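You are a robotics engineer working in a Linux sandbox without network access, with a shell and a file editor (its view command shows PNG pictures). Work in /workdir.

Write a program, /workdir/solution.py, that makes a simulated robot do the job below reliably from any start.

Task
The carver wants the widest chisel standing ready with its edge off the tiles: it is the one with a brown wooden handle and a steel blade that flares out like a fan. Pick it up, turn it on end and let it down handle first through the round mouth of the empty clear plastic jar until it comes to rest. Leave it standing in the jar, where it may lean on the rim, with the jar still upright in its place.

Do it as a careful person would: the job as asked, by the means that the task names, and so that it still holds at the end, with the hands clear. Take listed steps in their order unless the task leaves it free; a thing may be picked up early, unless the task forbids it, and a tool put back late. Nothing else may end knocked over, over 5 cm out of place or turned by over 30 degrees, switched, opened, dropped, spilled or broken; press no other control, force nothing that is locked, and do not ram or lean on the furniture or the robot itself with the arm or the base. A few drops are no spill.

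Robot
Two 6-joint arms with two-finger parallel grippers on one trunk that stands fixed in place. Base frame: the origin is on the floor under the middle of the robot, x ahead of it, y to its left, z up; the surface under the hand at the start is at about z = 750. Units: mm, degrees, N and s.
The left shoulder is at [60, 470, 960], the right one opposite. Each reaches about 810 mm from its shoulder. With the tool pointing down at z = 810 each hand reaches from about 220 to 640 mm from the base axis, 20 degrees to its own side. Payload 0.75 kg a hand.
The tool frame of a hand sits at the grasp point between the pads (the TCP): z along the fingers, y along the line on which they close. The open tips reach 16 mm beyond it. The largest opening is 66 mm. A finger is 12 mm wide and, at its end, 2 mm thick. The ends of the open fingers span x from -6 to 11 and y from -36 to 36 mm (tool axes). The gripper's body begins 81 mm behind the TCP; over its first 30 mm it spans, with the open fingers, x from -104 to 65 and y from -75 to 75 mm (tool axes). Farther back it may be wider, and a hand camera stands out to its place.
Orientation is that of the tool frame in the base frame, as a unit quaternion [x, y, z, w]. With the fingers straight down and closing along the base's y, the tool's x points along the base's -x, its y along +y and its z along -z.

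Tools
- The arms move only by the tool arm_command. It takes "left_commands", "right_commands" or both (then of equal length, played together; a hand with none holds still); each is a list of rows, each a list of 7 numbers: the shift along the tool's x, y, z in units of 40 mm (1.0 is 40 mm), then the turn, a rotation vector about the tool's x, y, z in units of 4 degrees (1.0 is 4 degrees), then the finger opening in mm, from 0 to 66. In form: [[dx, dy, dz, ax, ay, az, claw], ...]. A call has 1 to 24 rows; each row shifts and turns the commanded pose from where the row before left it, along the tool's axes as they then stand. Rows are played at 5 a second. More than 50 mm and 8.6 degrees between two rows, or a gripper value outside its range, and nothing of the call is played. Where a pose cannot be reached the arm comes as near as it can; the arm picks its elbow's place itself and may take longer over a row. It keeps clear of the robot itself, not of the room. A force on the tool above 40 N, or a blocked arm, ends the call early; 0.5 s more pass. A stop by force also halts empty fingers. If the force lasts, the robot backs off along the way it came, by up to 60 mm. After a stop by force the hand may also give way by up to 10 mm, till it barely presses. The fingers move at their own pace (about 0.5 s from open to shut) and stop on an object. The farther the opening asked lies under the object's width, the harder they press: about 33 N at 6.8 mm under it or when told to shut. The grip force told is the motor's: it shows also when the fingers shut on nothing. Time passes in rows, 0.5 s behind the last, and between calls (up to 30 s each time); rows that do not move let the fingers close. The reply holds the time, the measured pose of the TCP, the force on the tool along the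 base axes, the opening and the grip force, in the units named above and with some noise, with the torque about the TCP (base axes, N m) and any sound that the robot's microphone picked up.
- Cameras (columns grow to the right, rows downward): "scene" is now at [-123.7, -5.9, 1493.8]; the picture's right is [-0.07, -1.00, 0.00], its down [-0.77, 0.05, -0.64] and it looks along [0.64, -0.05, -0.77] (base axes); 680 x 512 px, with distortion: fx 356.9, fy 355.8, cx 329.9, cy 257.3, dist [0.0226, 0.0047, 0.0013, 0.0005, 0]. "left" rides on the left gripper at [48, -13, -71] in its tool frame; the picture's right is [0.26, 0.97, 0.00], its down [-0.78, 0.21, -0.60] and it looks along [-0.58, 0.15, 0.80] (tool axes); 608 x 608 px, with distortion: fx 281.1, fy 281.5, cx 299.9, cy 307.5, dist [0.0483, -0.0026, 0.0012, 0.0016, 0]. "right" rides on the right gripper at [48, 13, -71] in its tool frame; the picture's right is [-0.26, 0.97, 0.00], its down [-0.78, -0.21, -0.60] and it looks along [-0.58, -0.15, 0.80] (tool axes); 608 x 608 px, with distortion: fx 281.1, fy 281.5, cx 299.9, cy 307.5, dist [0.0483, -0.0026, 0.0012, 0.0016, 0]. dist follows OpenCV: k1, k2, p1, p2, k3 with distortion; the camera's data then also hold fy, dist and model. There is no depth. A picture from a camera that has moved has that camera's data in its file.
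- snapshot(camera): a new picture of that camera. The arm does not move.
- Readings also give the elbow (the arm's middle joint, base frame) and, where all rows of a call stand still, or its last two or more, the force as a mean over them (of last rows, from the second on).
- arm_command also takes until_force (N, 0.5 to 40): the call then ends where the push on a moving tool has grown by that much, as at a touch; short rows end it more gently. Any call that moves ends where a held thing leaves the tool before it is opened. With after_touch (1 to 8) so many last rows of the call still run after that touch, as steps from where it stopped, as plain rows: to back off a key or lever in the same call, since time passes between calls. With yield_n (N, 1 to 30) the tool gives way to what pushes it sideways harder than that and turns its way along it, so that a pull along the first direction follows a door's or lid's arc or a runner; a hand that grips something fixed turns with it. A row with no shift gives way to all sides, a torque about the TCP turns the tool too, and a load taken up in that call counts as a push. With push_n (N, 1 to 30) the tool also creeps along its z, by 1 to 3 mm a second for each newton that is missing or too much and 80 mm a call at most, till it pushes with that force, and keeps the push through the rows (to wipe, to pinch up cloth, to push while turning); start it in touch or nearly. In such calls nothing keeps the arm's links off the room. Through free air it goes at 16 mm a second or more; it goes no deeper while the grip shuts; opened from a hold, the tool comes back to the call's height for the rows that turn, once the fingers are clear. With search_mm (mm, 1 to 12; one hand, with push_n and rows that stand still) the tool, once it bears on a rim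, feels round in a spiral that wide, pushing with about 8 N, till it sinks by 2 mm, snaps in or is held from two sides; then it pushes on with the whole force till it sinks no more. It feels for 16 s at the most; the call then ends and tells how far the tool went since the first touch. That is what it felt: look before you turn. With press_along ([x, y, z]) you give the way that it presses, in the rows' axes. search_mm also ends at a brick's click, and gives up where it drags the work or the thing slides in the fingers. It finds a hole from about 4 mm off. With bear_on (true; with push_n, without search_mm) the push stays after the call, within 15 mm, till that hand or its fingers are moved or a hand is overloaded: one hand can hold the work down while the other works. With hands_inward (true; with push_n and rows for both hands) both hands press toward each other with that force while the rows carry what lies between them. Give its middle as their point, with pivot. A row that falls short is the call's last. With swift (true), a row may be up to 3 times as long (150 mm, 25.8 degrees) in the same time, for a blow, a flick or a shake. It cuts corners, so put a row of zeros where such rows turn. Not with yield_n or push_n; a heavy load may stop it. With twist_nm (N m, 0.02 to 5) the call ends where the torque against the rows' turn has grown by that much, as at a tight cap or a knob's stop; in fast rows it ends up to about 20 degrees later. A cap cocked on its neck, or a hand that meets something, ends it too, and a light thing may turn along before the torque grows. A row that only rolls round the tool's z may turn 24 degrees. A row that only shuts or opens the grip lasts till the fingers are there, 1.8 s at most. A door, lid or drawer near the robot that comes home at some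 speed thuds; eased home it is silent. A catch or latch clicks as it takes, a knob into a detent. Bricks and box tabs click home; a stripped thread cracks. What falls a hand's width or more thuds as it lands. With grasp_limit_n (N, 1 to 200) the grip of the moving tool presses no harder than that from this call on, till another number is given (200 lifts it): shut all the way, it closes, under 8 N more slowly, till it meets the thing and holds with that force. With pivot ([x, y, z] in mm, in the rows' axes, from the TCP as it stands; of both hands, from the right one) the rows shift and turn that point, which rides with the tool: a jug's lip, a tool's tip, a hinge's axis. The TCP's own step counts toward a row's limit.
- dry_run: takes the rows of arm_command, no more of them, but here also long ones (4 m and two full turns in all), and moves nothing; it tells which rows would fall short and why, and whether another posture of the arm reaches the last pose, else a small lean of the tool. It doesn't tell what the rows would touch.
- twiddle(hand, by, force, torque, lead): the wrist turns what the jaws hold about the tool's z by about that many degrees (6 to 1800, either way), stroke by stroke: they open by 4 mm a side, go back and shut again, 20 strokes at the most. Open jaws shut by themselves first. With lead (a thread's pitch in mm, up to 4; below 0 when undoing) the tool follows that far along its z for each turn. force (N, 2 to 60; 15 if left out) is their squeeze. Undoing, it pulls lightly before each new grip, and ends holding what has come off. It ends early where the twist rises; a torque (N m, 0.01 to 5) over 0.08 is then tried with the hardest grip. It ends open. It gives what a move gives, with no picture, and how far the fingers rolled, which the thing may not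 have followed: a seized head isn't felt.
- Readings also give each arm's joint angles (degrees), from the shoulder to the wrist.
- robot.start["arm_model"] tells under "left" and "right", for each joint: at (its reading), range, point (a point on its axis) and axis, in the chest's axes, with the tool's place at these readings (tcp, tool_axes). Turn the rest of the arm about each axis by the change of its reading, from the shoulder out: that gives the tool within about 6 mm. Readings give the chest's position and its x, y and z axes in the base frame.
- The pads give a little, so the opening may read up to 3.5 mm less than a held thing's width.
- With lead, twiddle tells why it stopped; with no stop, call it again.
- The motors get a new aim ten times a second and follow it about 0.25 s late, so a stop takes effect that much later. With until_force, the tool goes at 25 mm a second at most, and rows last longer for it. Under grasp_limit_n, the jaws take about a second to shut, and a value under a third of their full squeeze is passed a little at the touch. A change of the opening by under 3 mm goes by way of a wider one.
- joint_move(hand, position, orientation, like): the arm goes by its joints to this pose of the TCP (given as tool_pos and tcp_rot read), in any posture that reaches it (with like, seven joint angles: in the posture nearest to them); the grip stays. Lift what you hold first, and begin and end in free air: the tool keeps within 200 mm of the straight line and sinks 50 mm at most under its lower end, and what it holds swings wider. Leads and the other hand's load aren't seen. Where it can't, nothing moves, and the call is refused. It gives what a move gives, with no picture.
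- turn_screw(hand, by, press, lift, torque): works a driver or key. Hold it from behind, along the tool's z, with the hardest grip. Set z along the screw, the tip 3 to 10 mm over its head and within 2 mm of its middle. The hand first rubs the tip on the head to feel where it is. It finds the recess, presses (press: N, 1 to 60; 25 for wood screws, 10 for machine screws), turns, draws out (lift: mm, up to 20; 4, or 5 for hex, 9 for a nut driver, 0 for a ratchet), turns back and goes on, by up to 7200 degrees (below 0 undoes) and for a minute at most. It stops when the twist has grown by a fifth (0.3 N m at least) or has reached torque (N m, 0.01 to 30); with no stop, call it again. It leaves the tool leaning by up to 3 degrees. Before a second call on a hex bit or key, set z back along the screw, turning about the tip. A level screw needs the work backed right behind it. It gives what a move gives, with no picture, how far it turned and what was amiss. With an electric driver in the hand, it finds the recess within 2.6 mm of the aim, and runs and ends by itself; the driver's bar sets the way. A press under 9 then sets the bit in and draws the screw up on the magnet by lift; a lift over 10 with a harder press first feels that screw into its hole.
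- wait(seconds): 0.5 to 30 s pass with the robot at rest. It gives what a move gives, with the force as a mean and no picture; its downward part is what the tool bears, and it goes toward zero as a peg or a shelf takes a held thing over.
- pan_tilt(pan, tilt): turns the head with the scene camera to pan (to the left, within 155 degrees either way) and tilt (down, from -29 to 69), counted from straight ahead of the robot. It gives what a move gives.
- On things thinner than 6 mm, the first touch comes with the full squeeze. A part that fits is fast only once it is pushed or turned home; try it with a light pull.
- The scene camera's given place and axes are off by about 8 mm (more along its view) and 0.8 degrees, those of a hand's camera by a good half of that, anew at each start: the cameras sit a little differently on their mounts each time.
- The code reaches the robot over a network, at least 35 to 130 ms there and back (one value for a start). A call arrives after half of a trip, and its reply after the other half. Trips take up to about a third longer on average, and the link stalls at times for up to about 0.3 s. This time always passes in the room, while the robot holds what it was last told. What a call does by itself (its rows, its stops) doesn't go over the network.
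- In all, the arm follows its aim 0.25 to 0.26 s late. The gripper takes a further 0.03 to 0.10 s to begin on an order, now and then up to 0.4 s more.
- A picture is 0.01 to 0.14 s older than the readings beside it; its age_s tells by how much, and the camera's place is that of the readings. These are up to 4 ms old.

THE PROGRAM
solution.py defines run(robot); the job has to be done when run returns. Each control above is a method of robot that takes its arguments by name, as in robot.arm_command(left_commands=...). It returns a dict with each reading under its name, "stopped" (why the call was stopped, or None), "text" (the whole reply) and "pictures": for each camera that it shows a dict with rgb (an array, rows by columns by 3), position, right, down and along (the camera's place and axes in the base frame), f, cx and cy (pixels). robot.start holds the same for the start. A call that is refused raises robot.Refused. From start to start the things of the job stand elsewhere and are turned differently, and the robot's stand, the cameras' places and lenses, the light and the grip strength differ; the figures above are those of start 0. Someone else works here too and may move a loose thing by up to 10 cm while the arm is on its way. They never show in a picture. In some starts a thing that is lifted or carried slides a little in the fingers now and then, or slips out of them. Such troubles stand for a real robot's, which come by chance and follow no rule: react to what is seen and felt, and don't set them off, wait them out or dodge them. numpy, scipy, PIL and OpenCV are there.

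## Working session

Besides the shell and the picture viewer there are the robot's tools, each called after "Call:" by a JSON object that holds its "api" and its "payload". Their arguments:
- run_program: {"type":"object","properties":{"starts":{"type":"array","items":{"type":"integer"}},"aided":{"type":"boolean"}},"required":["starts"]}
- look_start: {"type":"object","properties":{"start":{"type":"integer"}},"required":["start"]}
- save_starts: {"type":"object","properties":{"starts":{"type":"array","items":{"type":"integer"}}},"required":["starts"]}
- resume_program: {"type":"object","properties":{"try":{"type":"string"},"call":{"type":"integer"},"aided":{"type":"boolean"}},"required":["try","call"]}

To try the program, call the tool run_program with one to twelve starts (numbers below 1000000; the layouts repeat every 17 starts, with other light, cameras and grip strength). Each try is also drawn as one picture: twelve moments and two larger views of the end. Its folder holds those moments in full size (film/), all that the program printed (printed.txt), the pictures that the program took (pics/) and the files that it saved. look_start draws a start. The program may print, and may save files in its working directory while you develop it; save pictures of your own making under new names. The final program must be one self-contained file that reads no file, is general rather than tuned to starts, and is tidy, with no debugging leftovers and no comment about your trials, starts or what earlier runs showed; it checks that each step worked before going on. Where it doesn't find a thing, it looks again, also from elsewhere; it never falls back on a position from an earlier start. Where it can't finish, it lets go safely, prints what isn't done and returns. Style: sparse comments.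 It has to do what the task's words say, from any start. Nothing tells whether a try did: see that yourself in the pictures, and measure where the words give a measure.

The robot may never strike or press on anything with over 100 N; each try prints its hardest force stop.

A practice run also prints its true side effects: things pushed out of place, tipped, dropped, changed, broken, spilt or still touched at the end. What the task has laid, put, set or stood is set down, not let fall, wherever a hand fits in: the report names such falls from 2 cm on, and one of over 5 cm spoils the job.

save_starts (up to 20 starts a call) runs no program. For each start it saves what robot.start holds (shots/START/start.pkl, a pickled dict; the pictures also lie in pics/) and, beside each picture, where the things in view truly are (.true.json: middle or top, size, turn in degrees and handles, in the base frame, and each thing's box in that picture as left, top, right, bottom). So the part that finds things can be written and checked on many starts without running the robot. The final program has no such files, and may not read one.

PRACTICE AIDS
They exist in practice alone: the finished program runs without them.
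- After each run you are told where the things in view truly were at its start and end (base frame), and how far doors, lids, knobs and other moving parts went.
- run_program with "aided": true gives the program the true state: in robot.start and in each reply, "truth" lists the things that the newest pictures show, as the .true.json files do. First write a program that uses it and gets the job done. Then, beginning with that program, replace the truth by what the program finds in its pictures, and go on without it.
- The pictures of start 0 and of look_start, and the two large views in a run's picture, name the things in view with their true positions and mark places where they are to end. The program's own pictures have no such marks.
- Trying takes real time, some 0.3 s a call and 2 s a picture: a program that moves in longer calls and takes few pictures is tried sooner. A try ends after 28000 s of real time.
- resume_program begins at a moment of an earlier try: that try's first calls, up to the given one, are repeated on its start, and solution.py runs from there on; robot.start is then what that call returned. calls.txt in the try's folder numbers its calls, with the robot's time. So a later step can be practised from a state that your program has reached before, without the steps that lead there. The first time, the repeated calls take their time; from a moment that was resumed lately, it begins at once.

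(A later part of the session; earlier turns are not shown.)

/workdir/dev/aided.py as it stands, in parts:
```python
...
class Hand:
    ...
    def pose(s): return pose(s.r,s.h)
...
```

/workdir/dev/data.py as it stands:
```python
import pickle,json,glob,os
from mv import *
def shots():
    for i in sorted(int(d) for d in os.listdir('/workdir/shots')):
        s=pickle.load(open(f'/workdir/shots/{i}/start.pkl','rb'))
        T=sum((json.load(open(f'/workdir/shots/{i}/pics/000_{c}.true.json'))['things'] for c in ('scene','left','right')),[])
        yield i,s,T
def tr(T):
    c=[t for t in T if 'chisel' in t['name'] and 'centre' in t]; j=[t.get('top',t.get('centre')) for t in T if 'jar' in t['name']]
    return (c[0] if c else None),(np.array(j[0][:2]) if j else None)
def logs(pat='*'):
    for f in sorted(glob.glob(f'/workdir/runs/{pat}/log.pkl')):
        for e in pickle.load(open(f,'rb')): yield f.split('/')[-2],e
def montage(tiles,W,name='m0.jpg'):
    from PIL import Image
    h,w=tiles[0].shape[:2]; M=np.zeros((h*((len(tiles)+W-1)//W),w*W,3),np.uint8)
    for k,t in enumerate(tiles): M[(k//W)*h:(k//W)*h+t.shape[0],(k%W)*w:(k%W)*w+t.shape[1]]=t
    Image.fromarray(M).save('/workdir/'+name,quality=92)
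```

View /workdir/m0.jpg

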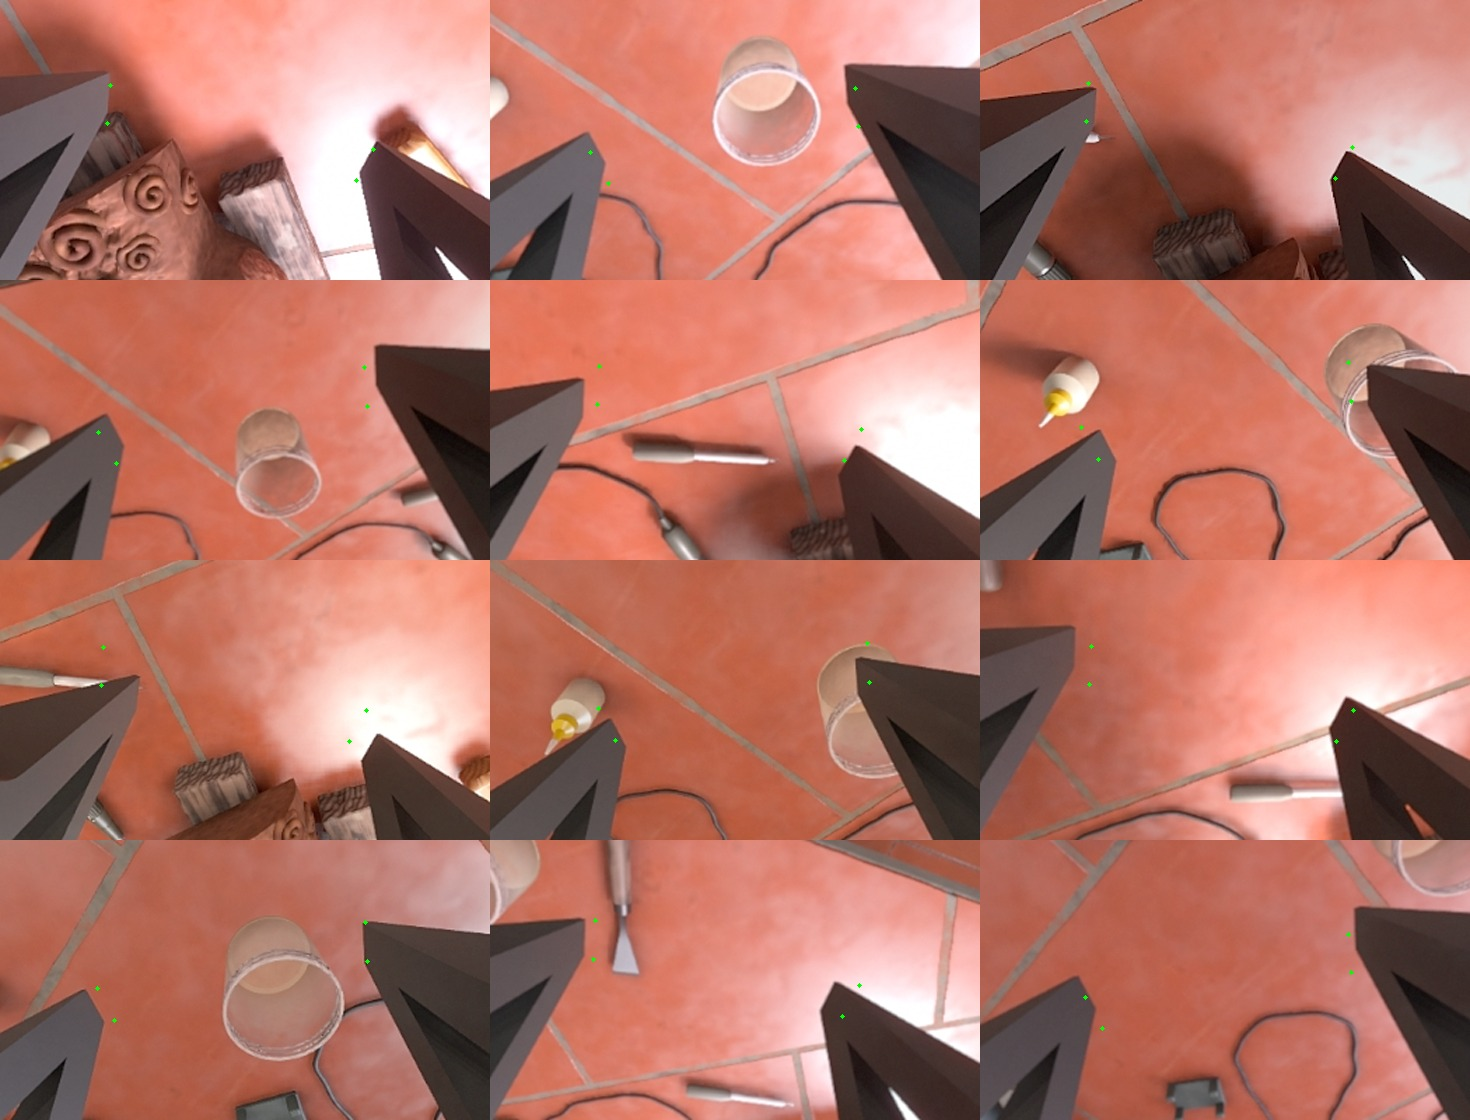

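```bash
cd /workdir/dev && cat > vis.py <<'EOF'
import numpy as np, cv2
from scipy.spatial.transform import Rotation
UP=np.array([0,0,1.]); TABLE=750.; RIM=844.; FLOOR=753.; AXIS=759.5; LENGTH=177.
def turn(v): return Rotation.from_rotvec(v,degrees=True).as_matrix()
def unit(v): return v/np.linalg.norm(v,axis=-1,keepdims=True)
def lookup(image,uv):
    flat=np.asarray(uv,np.float32).reshape(-1,uv.shape[-2],2)
    out=np.concatenate([cv2.remap(image,flat[i:i+30000],None,cv2.INTER_LINEAR) for i in range(0,len(flat),30000)])
    return out.reshape(uv.shape[:-1]+image.shape[2:])
def evolve(score,spread,scales,seeds=None,draws=3000,size=120,rounds=14):
    rng=np.random.default_rng(0); spread=np.asarray(spread,float)
    X=rng.normal(size=(draws,len(spread)))*spread
    if seeds is not None: X+=seeds[rng.integers(len(seeds),size=draws)]
    for scale in scales:
        S=score(X,scale); keep=np.argsort(-S)[:size]; X,S=X[keep],S[keep]
        for _ in range(rounds):
            a,b=rng.integers(size,size=(2,size)); lead=np.argsort(-S)[rng.integers(size//6,size=size)]
            k=rng.uniform(.2,.9,(size,1))
            Y=X+k*(X[lead]-X+X[a]-X[b])+rng.normal(size=X.shape)*spread*.004*scale
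            T=score(Y,scale); won=T>S; X[won],S[won]=Y[won],T[won]
    return X[S.argmax()],S.max()
class View:
    def __init__(self,pic):
        self.rgb=pic['rgb']; self.at=np.array(pic['position'],float)
        self.axes=Rotation.from_matrix(np.array([pic['right'],pic['down'],pic['along']]).T).as_matrix()
        self.f=np.array([pic['f'],pic.get('fy',pic['f'])]); self.c=np.array([pic['cx'],pic['cy']]); self.dist=np.array(pic.get('dist',np.zeros(5)),float)
        self.cache={}
    def project(self,P):
        Q=(P-self.at)@self.axes
        z=np.maximum(Q[...,2],1.); x,y=Q[...,0]/z,Q[...,1]/z
        k1,k2,p1,p2,k3=self.dist; r=np.minimum(x*x+y*y,4); k=1+r*(k1+r*(k2+r*k3))
        return np.stack([x*k+2*p1*x*y+p2*(r+2*x*x),y*k+2*p2*x*y+p1*(r+2*y*y)],-1)*self.f+self.c
    def rays(self,uv):
        K=np.array([[self.f[0],0,self.c[0]],[0,self.f[1],self.c[1]],[0,0,1]])
        n=cv2.undistortPoints(np.asarray(uv,float).reshape(-1,1,2),K,self.dist).reshape(np.shape(uv))
        return unit(np.concatenate([n,np.ones_like(n[...,:1])],-1)@self.axes.T)
EOF
cat > t4.py <<'EOF'
from data import *
from vis import *
import vis
# per finger: (outer top far, tip top, tip bottom, inner bottom far)
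def segs(par,w):
    xt,xb,st,sb,th=par
    out=[]
    for s in (-1,1):
        top=np.array([xt,s*w/2,16]); bot=np.array([xb,s*w/2,16])
        pts=np.concatenate([np.linspace(top+[st*22,s*(th*22+2),-22],top+[0,s*2,0],12),np.linspace(top,bot,7)[1:-1],np.linspace(bot,bot+[-sb*40,0,-40],16)])
        A=np.concatenate([np.linspace(top+[st*22,s*(th*22+2),-22],top+[0,s*2,0],12)[:-1],np.linspace(top,bot,7)[:-1],np.linspace(bot,bot+[-sb*40,0,-40],16)[:-1]])
        B=np.concatenate([np.linspace(top+[st*22,s*(th*22+2),-22],top+[0,s*2,0],12)[1:],np.linspace(top,bot,7)[1:],np.linspace(bot,bot+[-sb*40,0,-40],16)[1:]])
        out.append(np.stack([A,B] if s<0 else [B,A],1))
    return np.concatenate(out)
def sc(v,E,X,d):
    P=np.einsum('nij,mkj->nmki',turn(X[:,3:]),E-v.at)+v.at+X[:,None,None,:3]
    uv=v.project(P); m=uv.mean(2); t=unit(uv[:,:,1]-uv[:,:,0]); n=np.stack([t[...,1],-t[...,0]],-1)
    if d not in v.cache: v.cache[d]=cv2.GaussianBlur(np.log(v.rgb[...,0].astype(np.float32)+30),(0,0),d*.6)
    c=lookup(v.cache[d],m+n*d)-lookup(v.cache[d],m-n*d)
    return np.tanh(c/1.2).mean(1)
V=[]
for i,s,T in shots():
  for h in ('left','right'):
    v=View(s['pictures'][h]); p,R=pose(s,h); v.at=R.T@(v.at-p); v.axes=R.T@v.axes; V.append((i,h,v,s[h+'_grip_width']))
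SP=np.array([3,3,3,.3,.3,.3])
par=np.array([7.5,-1.5,.28,.33,.25])
from scipy.optimize import minimize
for it in range(4):
    XS=[]
    for i,h,v,w in V:
        E=segs(par,66)
        x,s=evolve(lambda X,d:sc(v,E,X,d)-.002*((X/SP)**2).sum(1),SP,(8,3,1),draws=600,size=48,rounds=12); XS.append([*x,s])
    XS=np.array(XS); print(par.round(3),'mean',XS.mean(0).round(2),'sd',XS.std(0).round(2),XS[::2].mean(0).round(1),XS[1::2].mean(0).round(1))
    def f(q):
        E=segs(q[:5],66); return -np.mean([sc(v,E,(x[:6]+[q[5],0,q[6],0,0,0])[None],1.)[0] for (i,h,v,w),x in zip(V,XS)])
    r=minimize(f,[*par,0,0],method='Powell',options=dict(xtol=1e-2,ftol=1e-4)); print(r.x.round(3),r.fun); par=r.x[:5]
    m=XS[:,0].mean()+r.x[5]; par[:2]+=m
tiles=[]
for k in np.argsort(XS[:,6])[[0,1,2,3,30,60]]:
    i,h,v,w=V[k]; x=XS[k]
    uv=v.project((E-v.at)@turn(x[3:6]).T+v.at+x[:3]).mean(1)
    im=cv2.resize(v.rgb[170:420,130:480],None,fx=1.4,fy=1.4,interpolation=cv2.INTER_CUBIC); im=(255*(im/255.)**.7).astype(np.uint8)
    for a in uv: cv2.circle(im,tuple(np.round((a-[130,170]+.5)*1.4-.5).astype(int).tolist()),1,(0,255,0),-1)
    tiles.append(im); print(i,h,x.round(2))
montage(tiles,3)
EOF
time python3 t4.py
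```

```text
[ 7.5  -1.5   0.28  0.33  0.25] mean [ 0.26  0.05 -0.94  0.09  0.06  0.02  0.27] sd [3.64 3.24 4.41 0.22 0.19 0.3  0.04] [ 0.3 -0.6 -1.6  0.   0.1  0.2  0.3] [ 0.2  0.7 -0.3  0.1  0.1 -0.1  0.3]
[ 7.397 -1.927  0.243  0.211  0.31   0.158  0.35 ] -0.35459802
[ 7.811 -1.513  0.243  0.211  0.31 ] mean [ 0.22 -0.   -0.56  0.1  -0.08  0.04  0.36] sd [3.75 3.33 4.63 0.4  0.16 0.25 0.06] [ 0.4 -1.4 -1.4 -0.2 -0.1  0.1  0.4] [ 0.1  1.4  0.3  0.4 -0.1  0.   0.3]
[ 7.794e+00 -1.565e+00  2.410e-01  2.020e-01  3.070e-01  4.000e-03
  1.230e-01] -0.3810158
[ 8.016 -1.343  0.241  0.202  0.307] mean [ 0.03 -0.04 -0.5   0.1  -0.09  0.04  0.37] sd [3.75 3.46 4.61 0.49 0.17 0.27 0.06] [ 0.2 -1.7 -1.4 -0.4 -0.1  0.   0.4] [-0.1  1.6  0.4  0.6 -0.1  0.   0.3]
[ 8.008 -1.451  0.24   0.192  0.306 -0.014  0.058] -0.38682738
[ 8.025 -1.435  0.24   0.192  0.306] mean [-0.05 -0.07 -0.55  0.08 -0.04  0.02  0.37] sd [3.7  3.51 4.56 0.53 0.2  0.29 0.06] [ 0.1 -1.8 -1.5 -0.4  0.  -0.   0.4] [-0.2  1.7  0.4  0.6 -0.1  0.1  0.4]
[ 8.023e+00 -1.562e+00  2.400e-01  1.840e-01  3.060e-01  0.000e+00
  3.000e-03] -0.3891937
132 right [-4.96 -1.21  5.67  0.25  0.35  0.17  0.25]
134 right [-1.09  3.27 -1.91  0.09 -0.25 -0.89  0.26]
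13 right [7.13 6.86 0.46 0.47 0.07 0.38 0.26]
112 right [-0.86 -3.73 -5.62  0.78 -0.15  0.01  0.26]
120 right [-0.76  0.49 -3.44  0.24 -0.08  0.34  0.34]
6 right [  8.38   6.33 -12.06   0.34   0.17  -0.28   0.38]
real	1m50.112s
user	1m48.248s
sys	0m1.952s
```

View /workdir/m0.jpg

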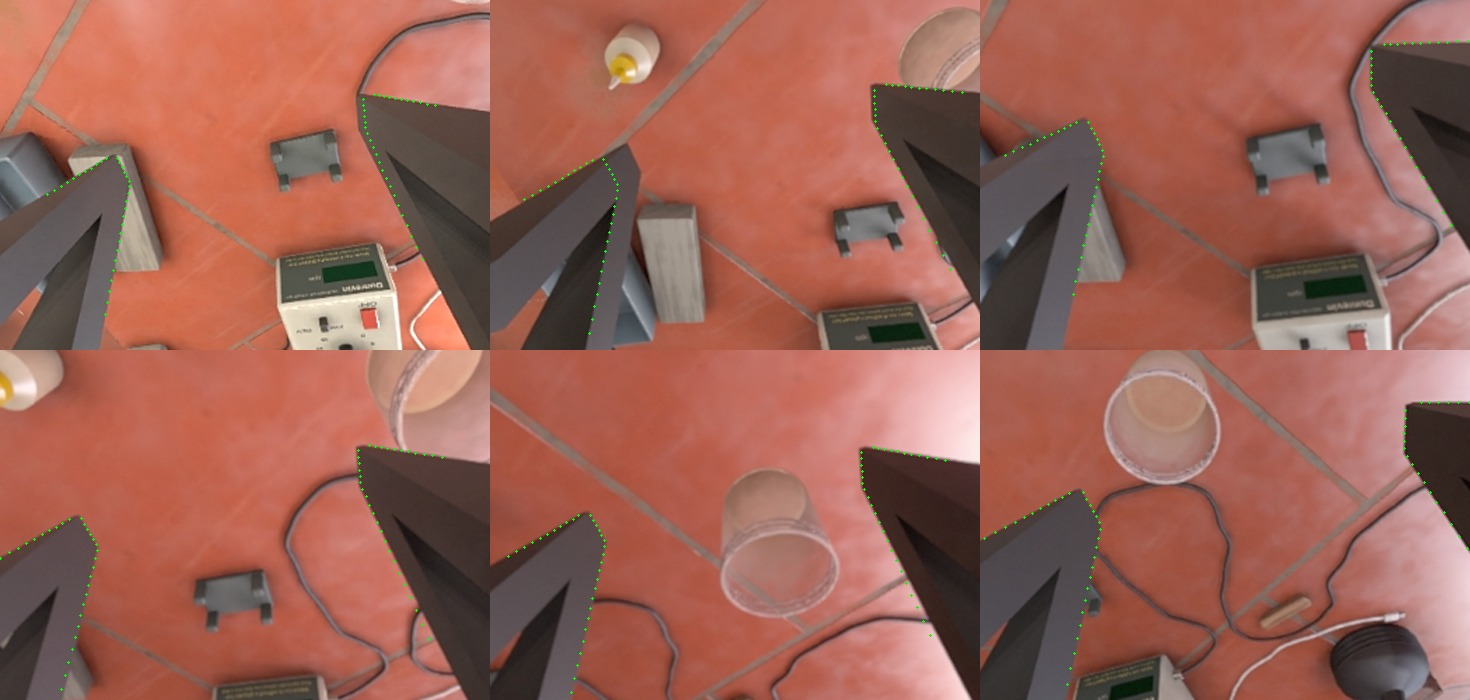

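```bash
cd /workdir/dev && python3 - <<'EOF'
s=open('t4.py').read()
a=s.index("def segs"); b=s.index("def sc(")
s=s[:a]+'''def segs(par,w):
    K=np.array([[par[0],par[1],-10],[par[2],par[3],16],[par[4],par[5],16],[par[6],par[7],-28]])
    pts=np.concatenate([np.linspace(K[0],K[1],12)[:-1],np.linspace(K[1],K[2],6)[:-1],np.linspace(K[2],K[3],18)])+[0,w/2,0]
    E=np.stack([pts[:-1],pts[1:]],1)
    return np.concatenate([E*[1,-1,1],E[:,::-1]])
'''+s[b:]
s=s.replace("SP=np.array([3,3,3,.3,.3,.3])","SP=np.array([3.5,3.5,4,.4,.4,.4])").replace("par=np.array([7.5,-1.5,.28,.33,.25])","par=np.array([14.3,10,8,1.5,-1.5,0,-9.8,0])")
s=s.replace("draws=600,size=48,rounds=12","draws=1000,size=48,rounds=14").replace("(8,3,1)","(10,4,1.5,1)").replace("-.002*","-.001*")
a=s.index("    def f(q):"); b=s.index("tiles=[]")
s=s[:a]+'''    if it==3: break
    M=np.array([[1,1,1,1,1,1] if h=='left' else [1,-1,1,-1,1,-1] for i,h,v,w in V]); m=np.median(XS[:,:6]*M,0); print('mirrored',m.round(2))
    Z=XS[:,:6]-M*m
    def f(q):
        E=segs(q,66); return -np.mean([sc(v,E,x[None],1.5)[0] for (i,h,v,w),x in zip(V,Z)])
    r=minimize(f,par,method='Powell',options=dict(xtol=1e-2,ftol=1e-4)); print(r.x.round(2),r.fun); par=r.x
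'''+s[b:]
open('t4.py','w').write(s)
EOF
time python3 t4.py
```

```text
[14.3 10.   8.   1.5 -1.5  0.  -9.8  0. ] mean [-0.06  0.31 -0.26  0.32 -0.08  0.11  0.35] sd [3.66 3.97 5.   1.1  0.35 0.62 0.05] [-0.1 -2.7 -1.  -0.7  0.  -0.3  0.4] [-0.   3.3  0.5  1.3 -0.2  0.5  0.3]
mirrored [-0.25 -2.99 -0.35 -1.04 -0.13 -0.42]
[ 11.7   16.63   7.99   0.11  -5.28   1.81 -11.37  -0.46] -0.32521716
[ 11.698  16.634   7.986   0.11   -5.277   1.812 -11.369  -0.459] mean [ 0.73  0.18 -0.9   0.33 -0.12  0.06  0.3 ] sd [4.14 3.42 5.35 0.62 0.39 0.48 0.05] [ 0.9 -0.7 -1.9  0.2 -0.1 -0.   0.3] [ 0.6  1.1  0.1  0.4 -0.2  0.1  0.3]
mirrored [ 1.22 -0.79 -0.8   0.04 -0.11 -0.06]
[ 11.99  18.3    8.92  -0.24  -6.65   2.92 -22.24   7.18] -0.36830363
[ 11.988  18.299   8.918  -0.241  -6.654   2.916 -22.245   7.185] mean [-0.04 -1.06 -1.19 -0.02 -0.02 -0.26  0.35] sd [4.35 3.55 6.2  0.3  0.3  0.71 0.04] [-0.  -0.6 -1.7  0.1 -0.1 -0.   0.4] [-0.1 -1.6 -0.6 -0.1  0.  -0.5  0.4]
mirrored [ 0.25  0.63 -0.73  0.09 -0.03  0.27]
[ 11.75  18.62   8.63   0.39  -4.79   2.06 -20.7    6.54] -0.4395685
[ 11.748  18.616   8.63    0.389  -4.788   2.058 -20.704   6.538] mean [-0.45 -0.68  0.36  0.01 -0.05 -0.17  0.37] sd [4.25 3.35 5.83 0.33 0.27 0.62 0.04] [-0.4 -0.3 -0.2  0.2 -0.1 -0.   0.4] [-0.5 -1.   0.9 -0.2 -0.  -0.3  0.4]
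9 left [ 9.37 -2.68 -7.55  0.35 -0.39 -0.14  0.27]
13 left [ 3.89  5.09 -2.98  0.06 -0.4   0.13  0.27]
113 left [-0.64 -0.12 -1.92  0.41 -0.25  0.07  0.28]
13 right [ 7.24  5.29  2.65 -0.17 -0.28  0.38  0.29]
11 right [-3.61  2.61  0.17 -0.09  0.32 -0.3   0.36]
5 right [ 4.05  0.12  0.77 -0.43  0.28  0.28  0.38]
real	3m37.390s
user	3m31.247s
sys	0m3.966s
```

```bash
cd /workdir/dev && cat > t5.py <<'EOF'
from data import *
tiles=[]
for d,e in logs('006_start1'):
    if e['tag'] in ('h60','h0','shut','above') and e['cam']!='scene':
        im=(255*(e['pic']['rgb']/255.)**.55).astype(np.uint8)[190:608,60:560]
        im=cv2.resize(im,None,fx=1.6,fy=1.6,interpolation=cv2.INTER_CUBIC)
        for u in range(100,560,50): cv2.putText(im,str(u),(int((u-60)*1.6),12),0,.4,(0,255,0)); im[14:22,int((u-60)*1.6)]=(0,255,0)
        for u in range(200,608,50): cv2.putText(im,str(u),(10,int((u-190)*1.6)),0,.4,(0,255,0)); im[int((u-190)*1.6),:8]=(0,255,0)
        tiles.append(im); print(e['tag'],e['r']['left_grip_width'])
montage(tiles,2)
EOF
python3 t5.py
```

```text
h60 66.0
h0 49.0
shut 16.6
above 16.7
```

View /workdir/m0.jpg

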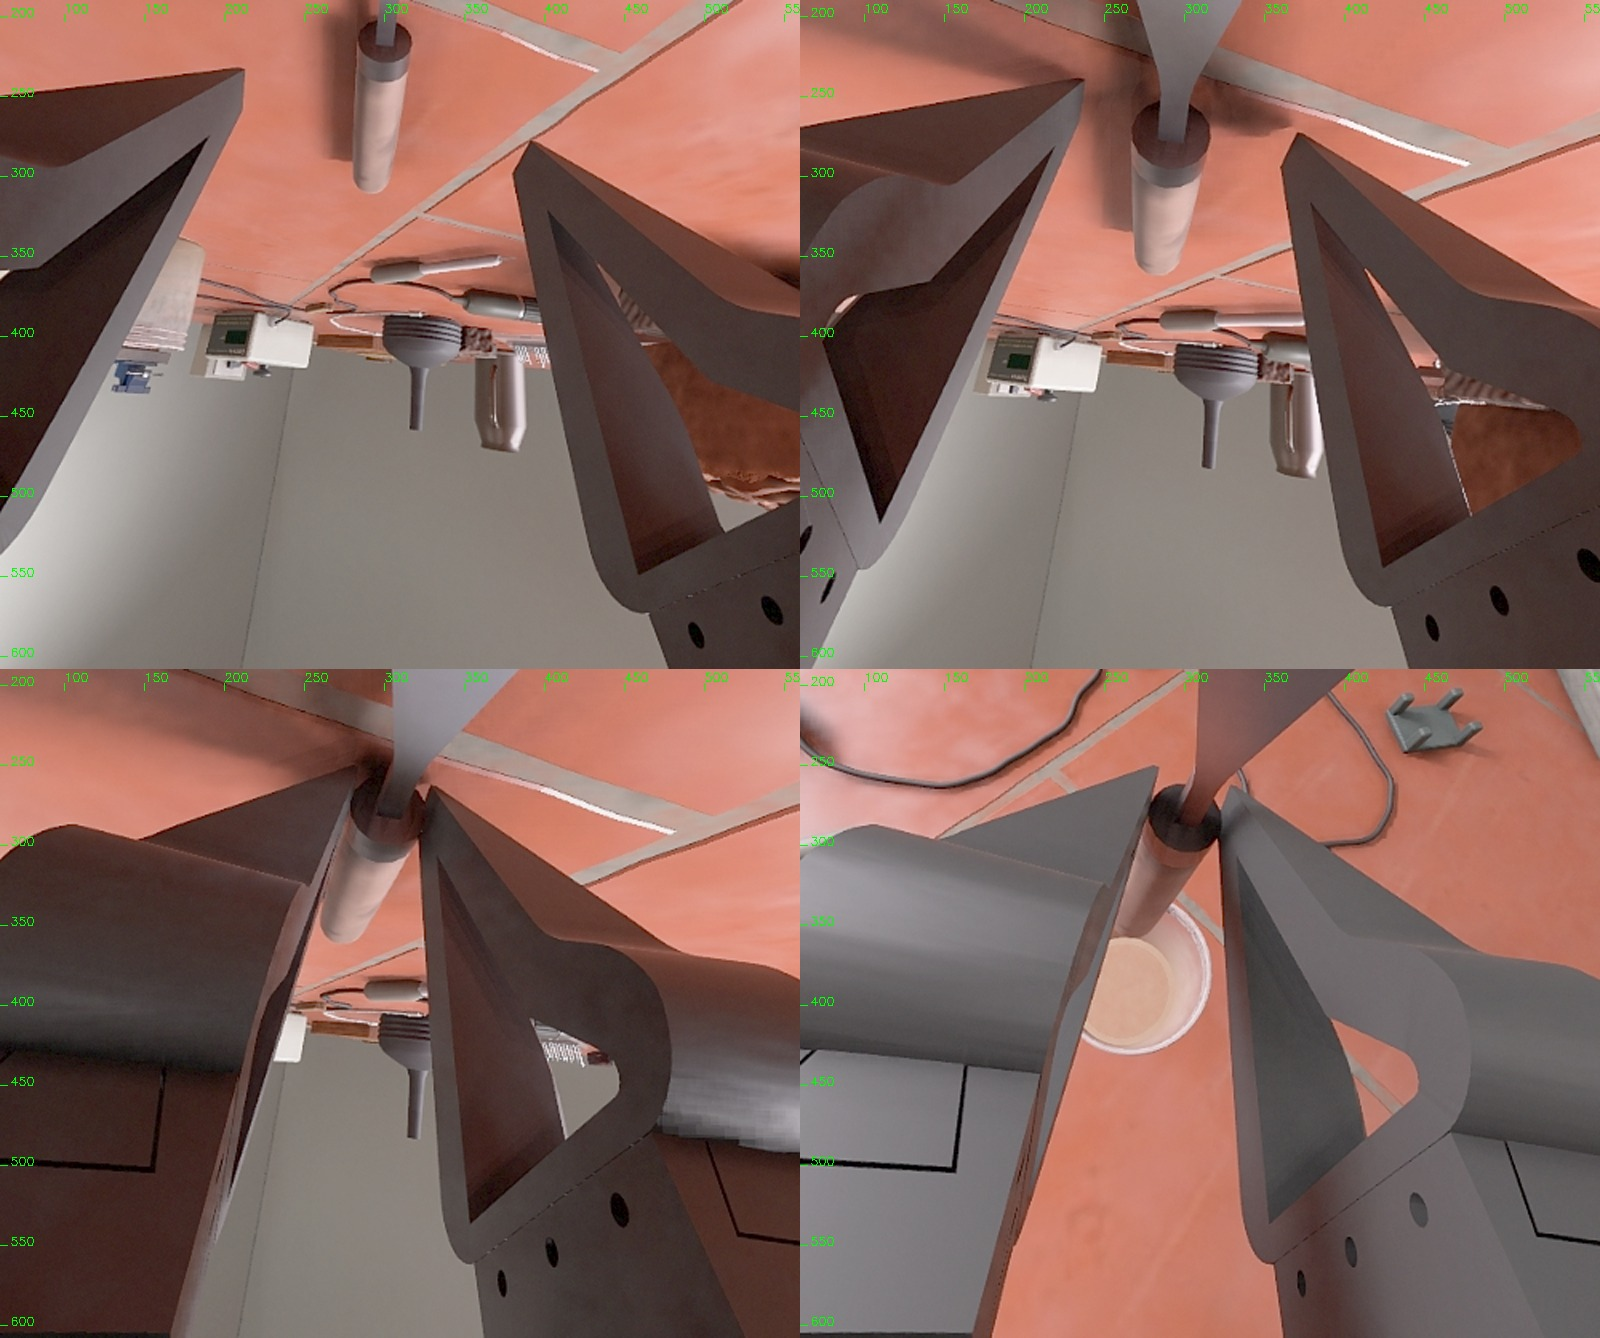

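```bash
cd /workdir/dev && cat > t6.py <<'EOF'
from data import *
from vis import *
E={e['tag']:e for d,e in logs('006_start1') if e['cam']!='scene'}
e=E['h60']; v=View(e['pic']); p,R=pose(e['r'],'left'); v.at=R.T@(v.at-p); v.axes=R.T@v.axes
pts={'Ltop':(-1,[(66,244,69),(49,283,79),(16.7,358,98)]),'Lbot':(-1,[(66,244,103),(49,281,110)]),'Lapex':(-1,[(66,209,138),(49,255,145)]),
'Rtop':(1,[(66,531,141),(49,498,133),(16.7,433,119)]),'Rbot':(1,[(66,513,175),(49,481,167)]),'Rapex':(1,[(66,547,209),(49,510,201),(16.7,438,191)]),
'Rhole':(1,[(66,638,574),(49,582,567),(16.7,470,553)]),'Rbase':(1,[(66,649,611),(49,591,606),(16.7,475,594)]),'screw':(1,[(66,696,635),(49,631,627),(16.7,501,615)]),'screw2':(1,[(66,771,610),(49,699,600),(16.7,551,583)]),
'Lbump':(-1,[(66,-1,-1),(49,153,185),(16.7,305,217)])}
for k,(s,L) in pts.items():
    A=np.zeros((3,3));b=np.zeros(3)
    for w,x,y in L:
        if x<0: continue
        d=v.rays([(x+.5)/1.6-.5+60,(y+.5)/1.6-.5+190]); o=v.at-[0,s*w/2,0]; M=np.eye(3)-np.outer(d,d); A+=M; b+=M@o
    print(k,np.linalg.solve(A,b).round(1))
EOF
python3 t6.py
```

```text
Ltop [ 3.6  0.9 19.9]
Lbot [-6.9  0.6 25.1]
Lapex [-3.9 -0.9  3.5]
Rtop [ 1.6  2.6 22.7]
Rbot [-7.3  1.5 20.7]
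Rapex [-5.   4.3  4.8]
Rhole [-23.8   9.1 -50.6]
Rbase [-25.    9.5 -54.1]
screw [-17.9   9.3 -57.3]
screw2 [ -6.1   9.7 -57.3]
Lbump [ 12.7  -4.7 -32.6]
```

```bash
cd /workdir/dev && python3 - <<'EOF'
s=open('t4.py').read()
s=s.replace("par=np.array([14.3,10,8,1.5,-1.5,0,-9.8,0])","par=np.array([13.5,11,8,0.3,-1.5,0,-14.3,4])")
s=s.replace("r=minimize(f,par,method='Powell',options=dict(xtol=1e-2,ftol=1e-4))","r=minimize(f,par,method='Nelder-Mead',options=dict(initial_simplex=np.vstack([par,par+.4*np.eye(8)]),xatol=.03,fatol=1e-4,maxfev=400))")
s=s.replace("Z=XS[:,:6]-M*m","Z=XS[:,:6]-M*m*.3")
s=s.replace("range(4)","range(5)").replace("it==3","it==4")
open('t4.py','w').write(s)
EOF
time python3 t4.py
```

```text
[ 13.5  11.    8.    0.3  -1.5   0.  -14.3   4. ] mean [-0.27 -1.54  0.14 -0.53  0.28 -0.31  0.34] sd [3.95 3.49 5.43 0.67 0.4  0.66 0.04] [-0.3 -1.3 -0.8 -0.2  0.4  0.1  0.3] [-0.2 -1.8  1.  -0.9  0.2 -0.7  0.3]
mirrored [-0.5   0.5   0.26  0.51  0.25  0.5 ]
[ 12.82  13.37   7.89   0.56  -2.68   0.54 -18.03   5.28] -0.4345402121543884
[ 12.823  13.37    7.892   0.564  -2.682   0.536 -18.027   5.277] mean [-0.53 -0.83  0.04 -0.13  0.48 -0.18  0.4 ] sd [4.08 3.24 5.68 0.36 0.25 0.61 0.05] [-0.5 -0.7 -0.8  0.1  0.5  0.1  0.4] [-0.5 -1.   0.8 -0.4  0.4 -0.5  0.4]
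mirrored [-0.91  0.28  0.08  0.24  0.5   0.35]
[ 12.42  14.64   7.79   0.66  -2.86   0.71 -19.53   5.71] -0.47041937708854675
[ 12.416  14.639   7.795   0.66   -2.858   0.708 -19.533   5.712] mean [-0.13 -0.69  0.   -0.03  0.26 -0.16  0.41] sd [4.15 3.27 5.59 0.4  0.25 0.62 0.05] [-0.  -0.4 -0.6  0.3  0.2  0.1  0.4] [-0.2 -1.   0.7 -0.3  0.3 -0.4  0.4]
mirrored [-0.36  0.67  0.23  0.34  0.28  0.31]
[ 12.22  15.16   7.87   0.65  -2.74   0.67 -19.66   5.69] -0.47451090812683105
[ 12.217  15.161   7.875   0.647  -2.741   0.665 -19.664   5.688] mean [ 0.05 -0.67  0.02 -0.    0.12 -0.17  0.41] sd [4.2  3.36 5.64 0.37 0.23 0.64 0.05] [ 0.1 -0.5 -0.6  0.3  0.1  0.1  0.4] [-0.  -0.9  0.7 -0.3  0.2 -0.4  0.4]
mirrored [-0.26  0.54  0.24  0.31  0.11  0.26]
[ 12.1   15.39   7.87   0.64  -2.67   0.63 -19.76   5.68] -0.47506341338157654
[ 12.105  15.393   7.874   0.636  -2.674   0.632 -19.761   5.68 ] mean [ 0.09 -0.62  0.23 -0.02  0.06 -0.15  0.41] sd [4.08 3.26 5.31 0.4  0.25 0.63 0.05] [ 0.2 -0.4 -0.5  0.3  0.   0.1  0.4] [-0.  -0.8  0.9 -0.3  0.1 -0.4  0.4]
13 right [ 7.45  5.08  1.71 -0.3   0.07  0.18  0.31]
113 left [-0.28 -1.03 -2.25  0.14  0.01 -0.1   0.31]
9 left [ 9.4  -2.93 -8.19  0.35  0.02 -0.1   0.31]
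13 left [ 4.44  4.71 -3.63  0.14 -0.27  0.19  0.31]
7 left [-7.83  1.53 -0.97  0.07  0.29  0.27  0.39]
128 left [ 5.29  3.86  4.6  -0.05 -0.06  0.34  0.42]
real	2m30.149s
user	2m26.206s
sys	0m4.091s
```

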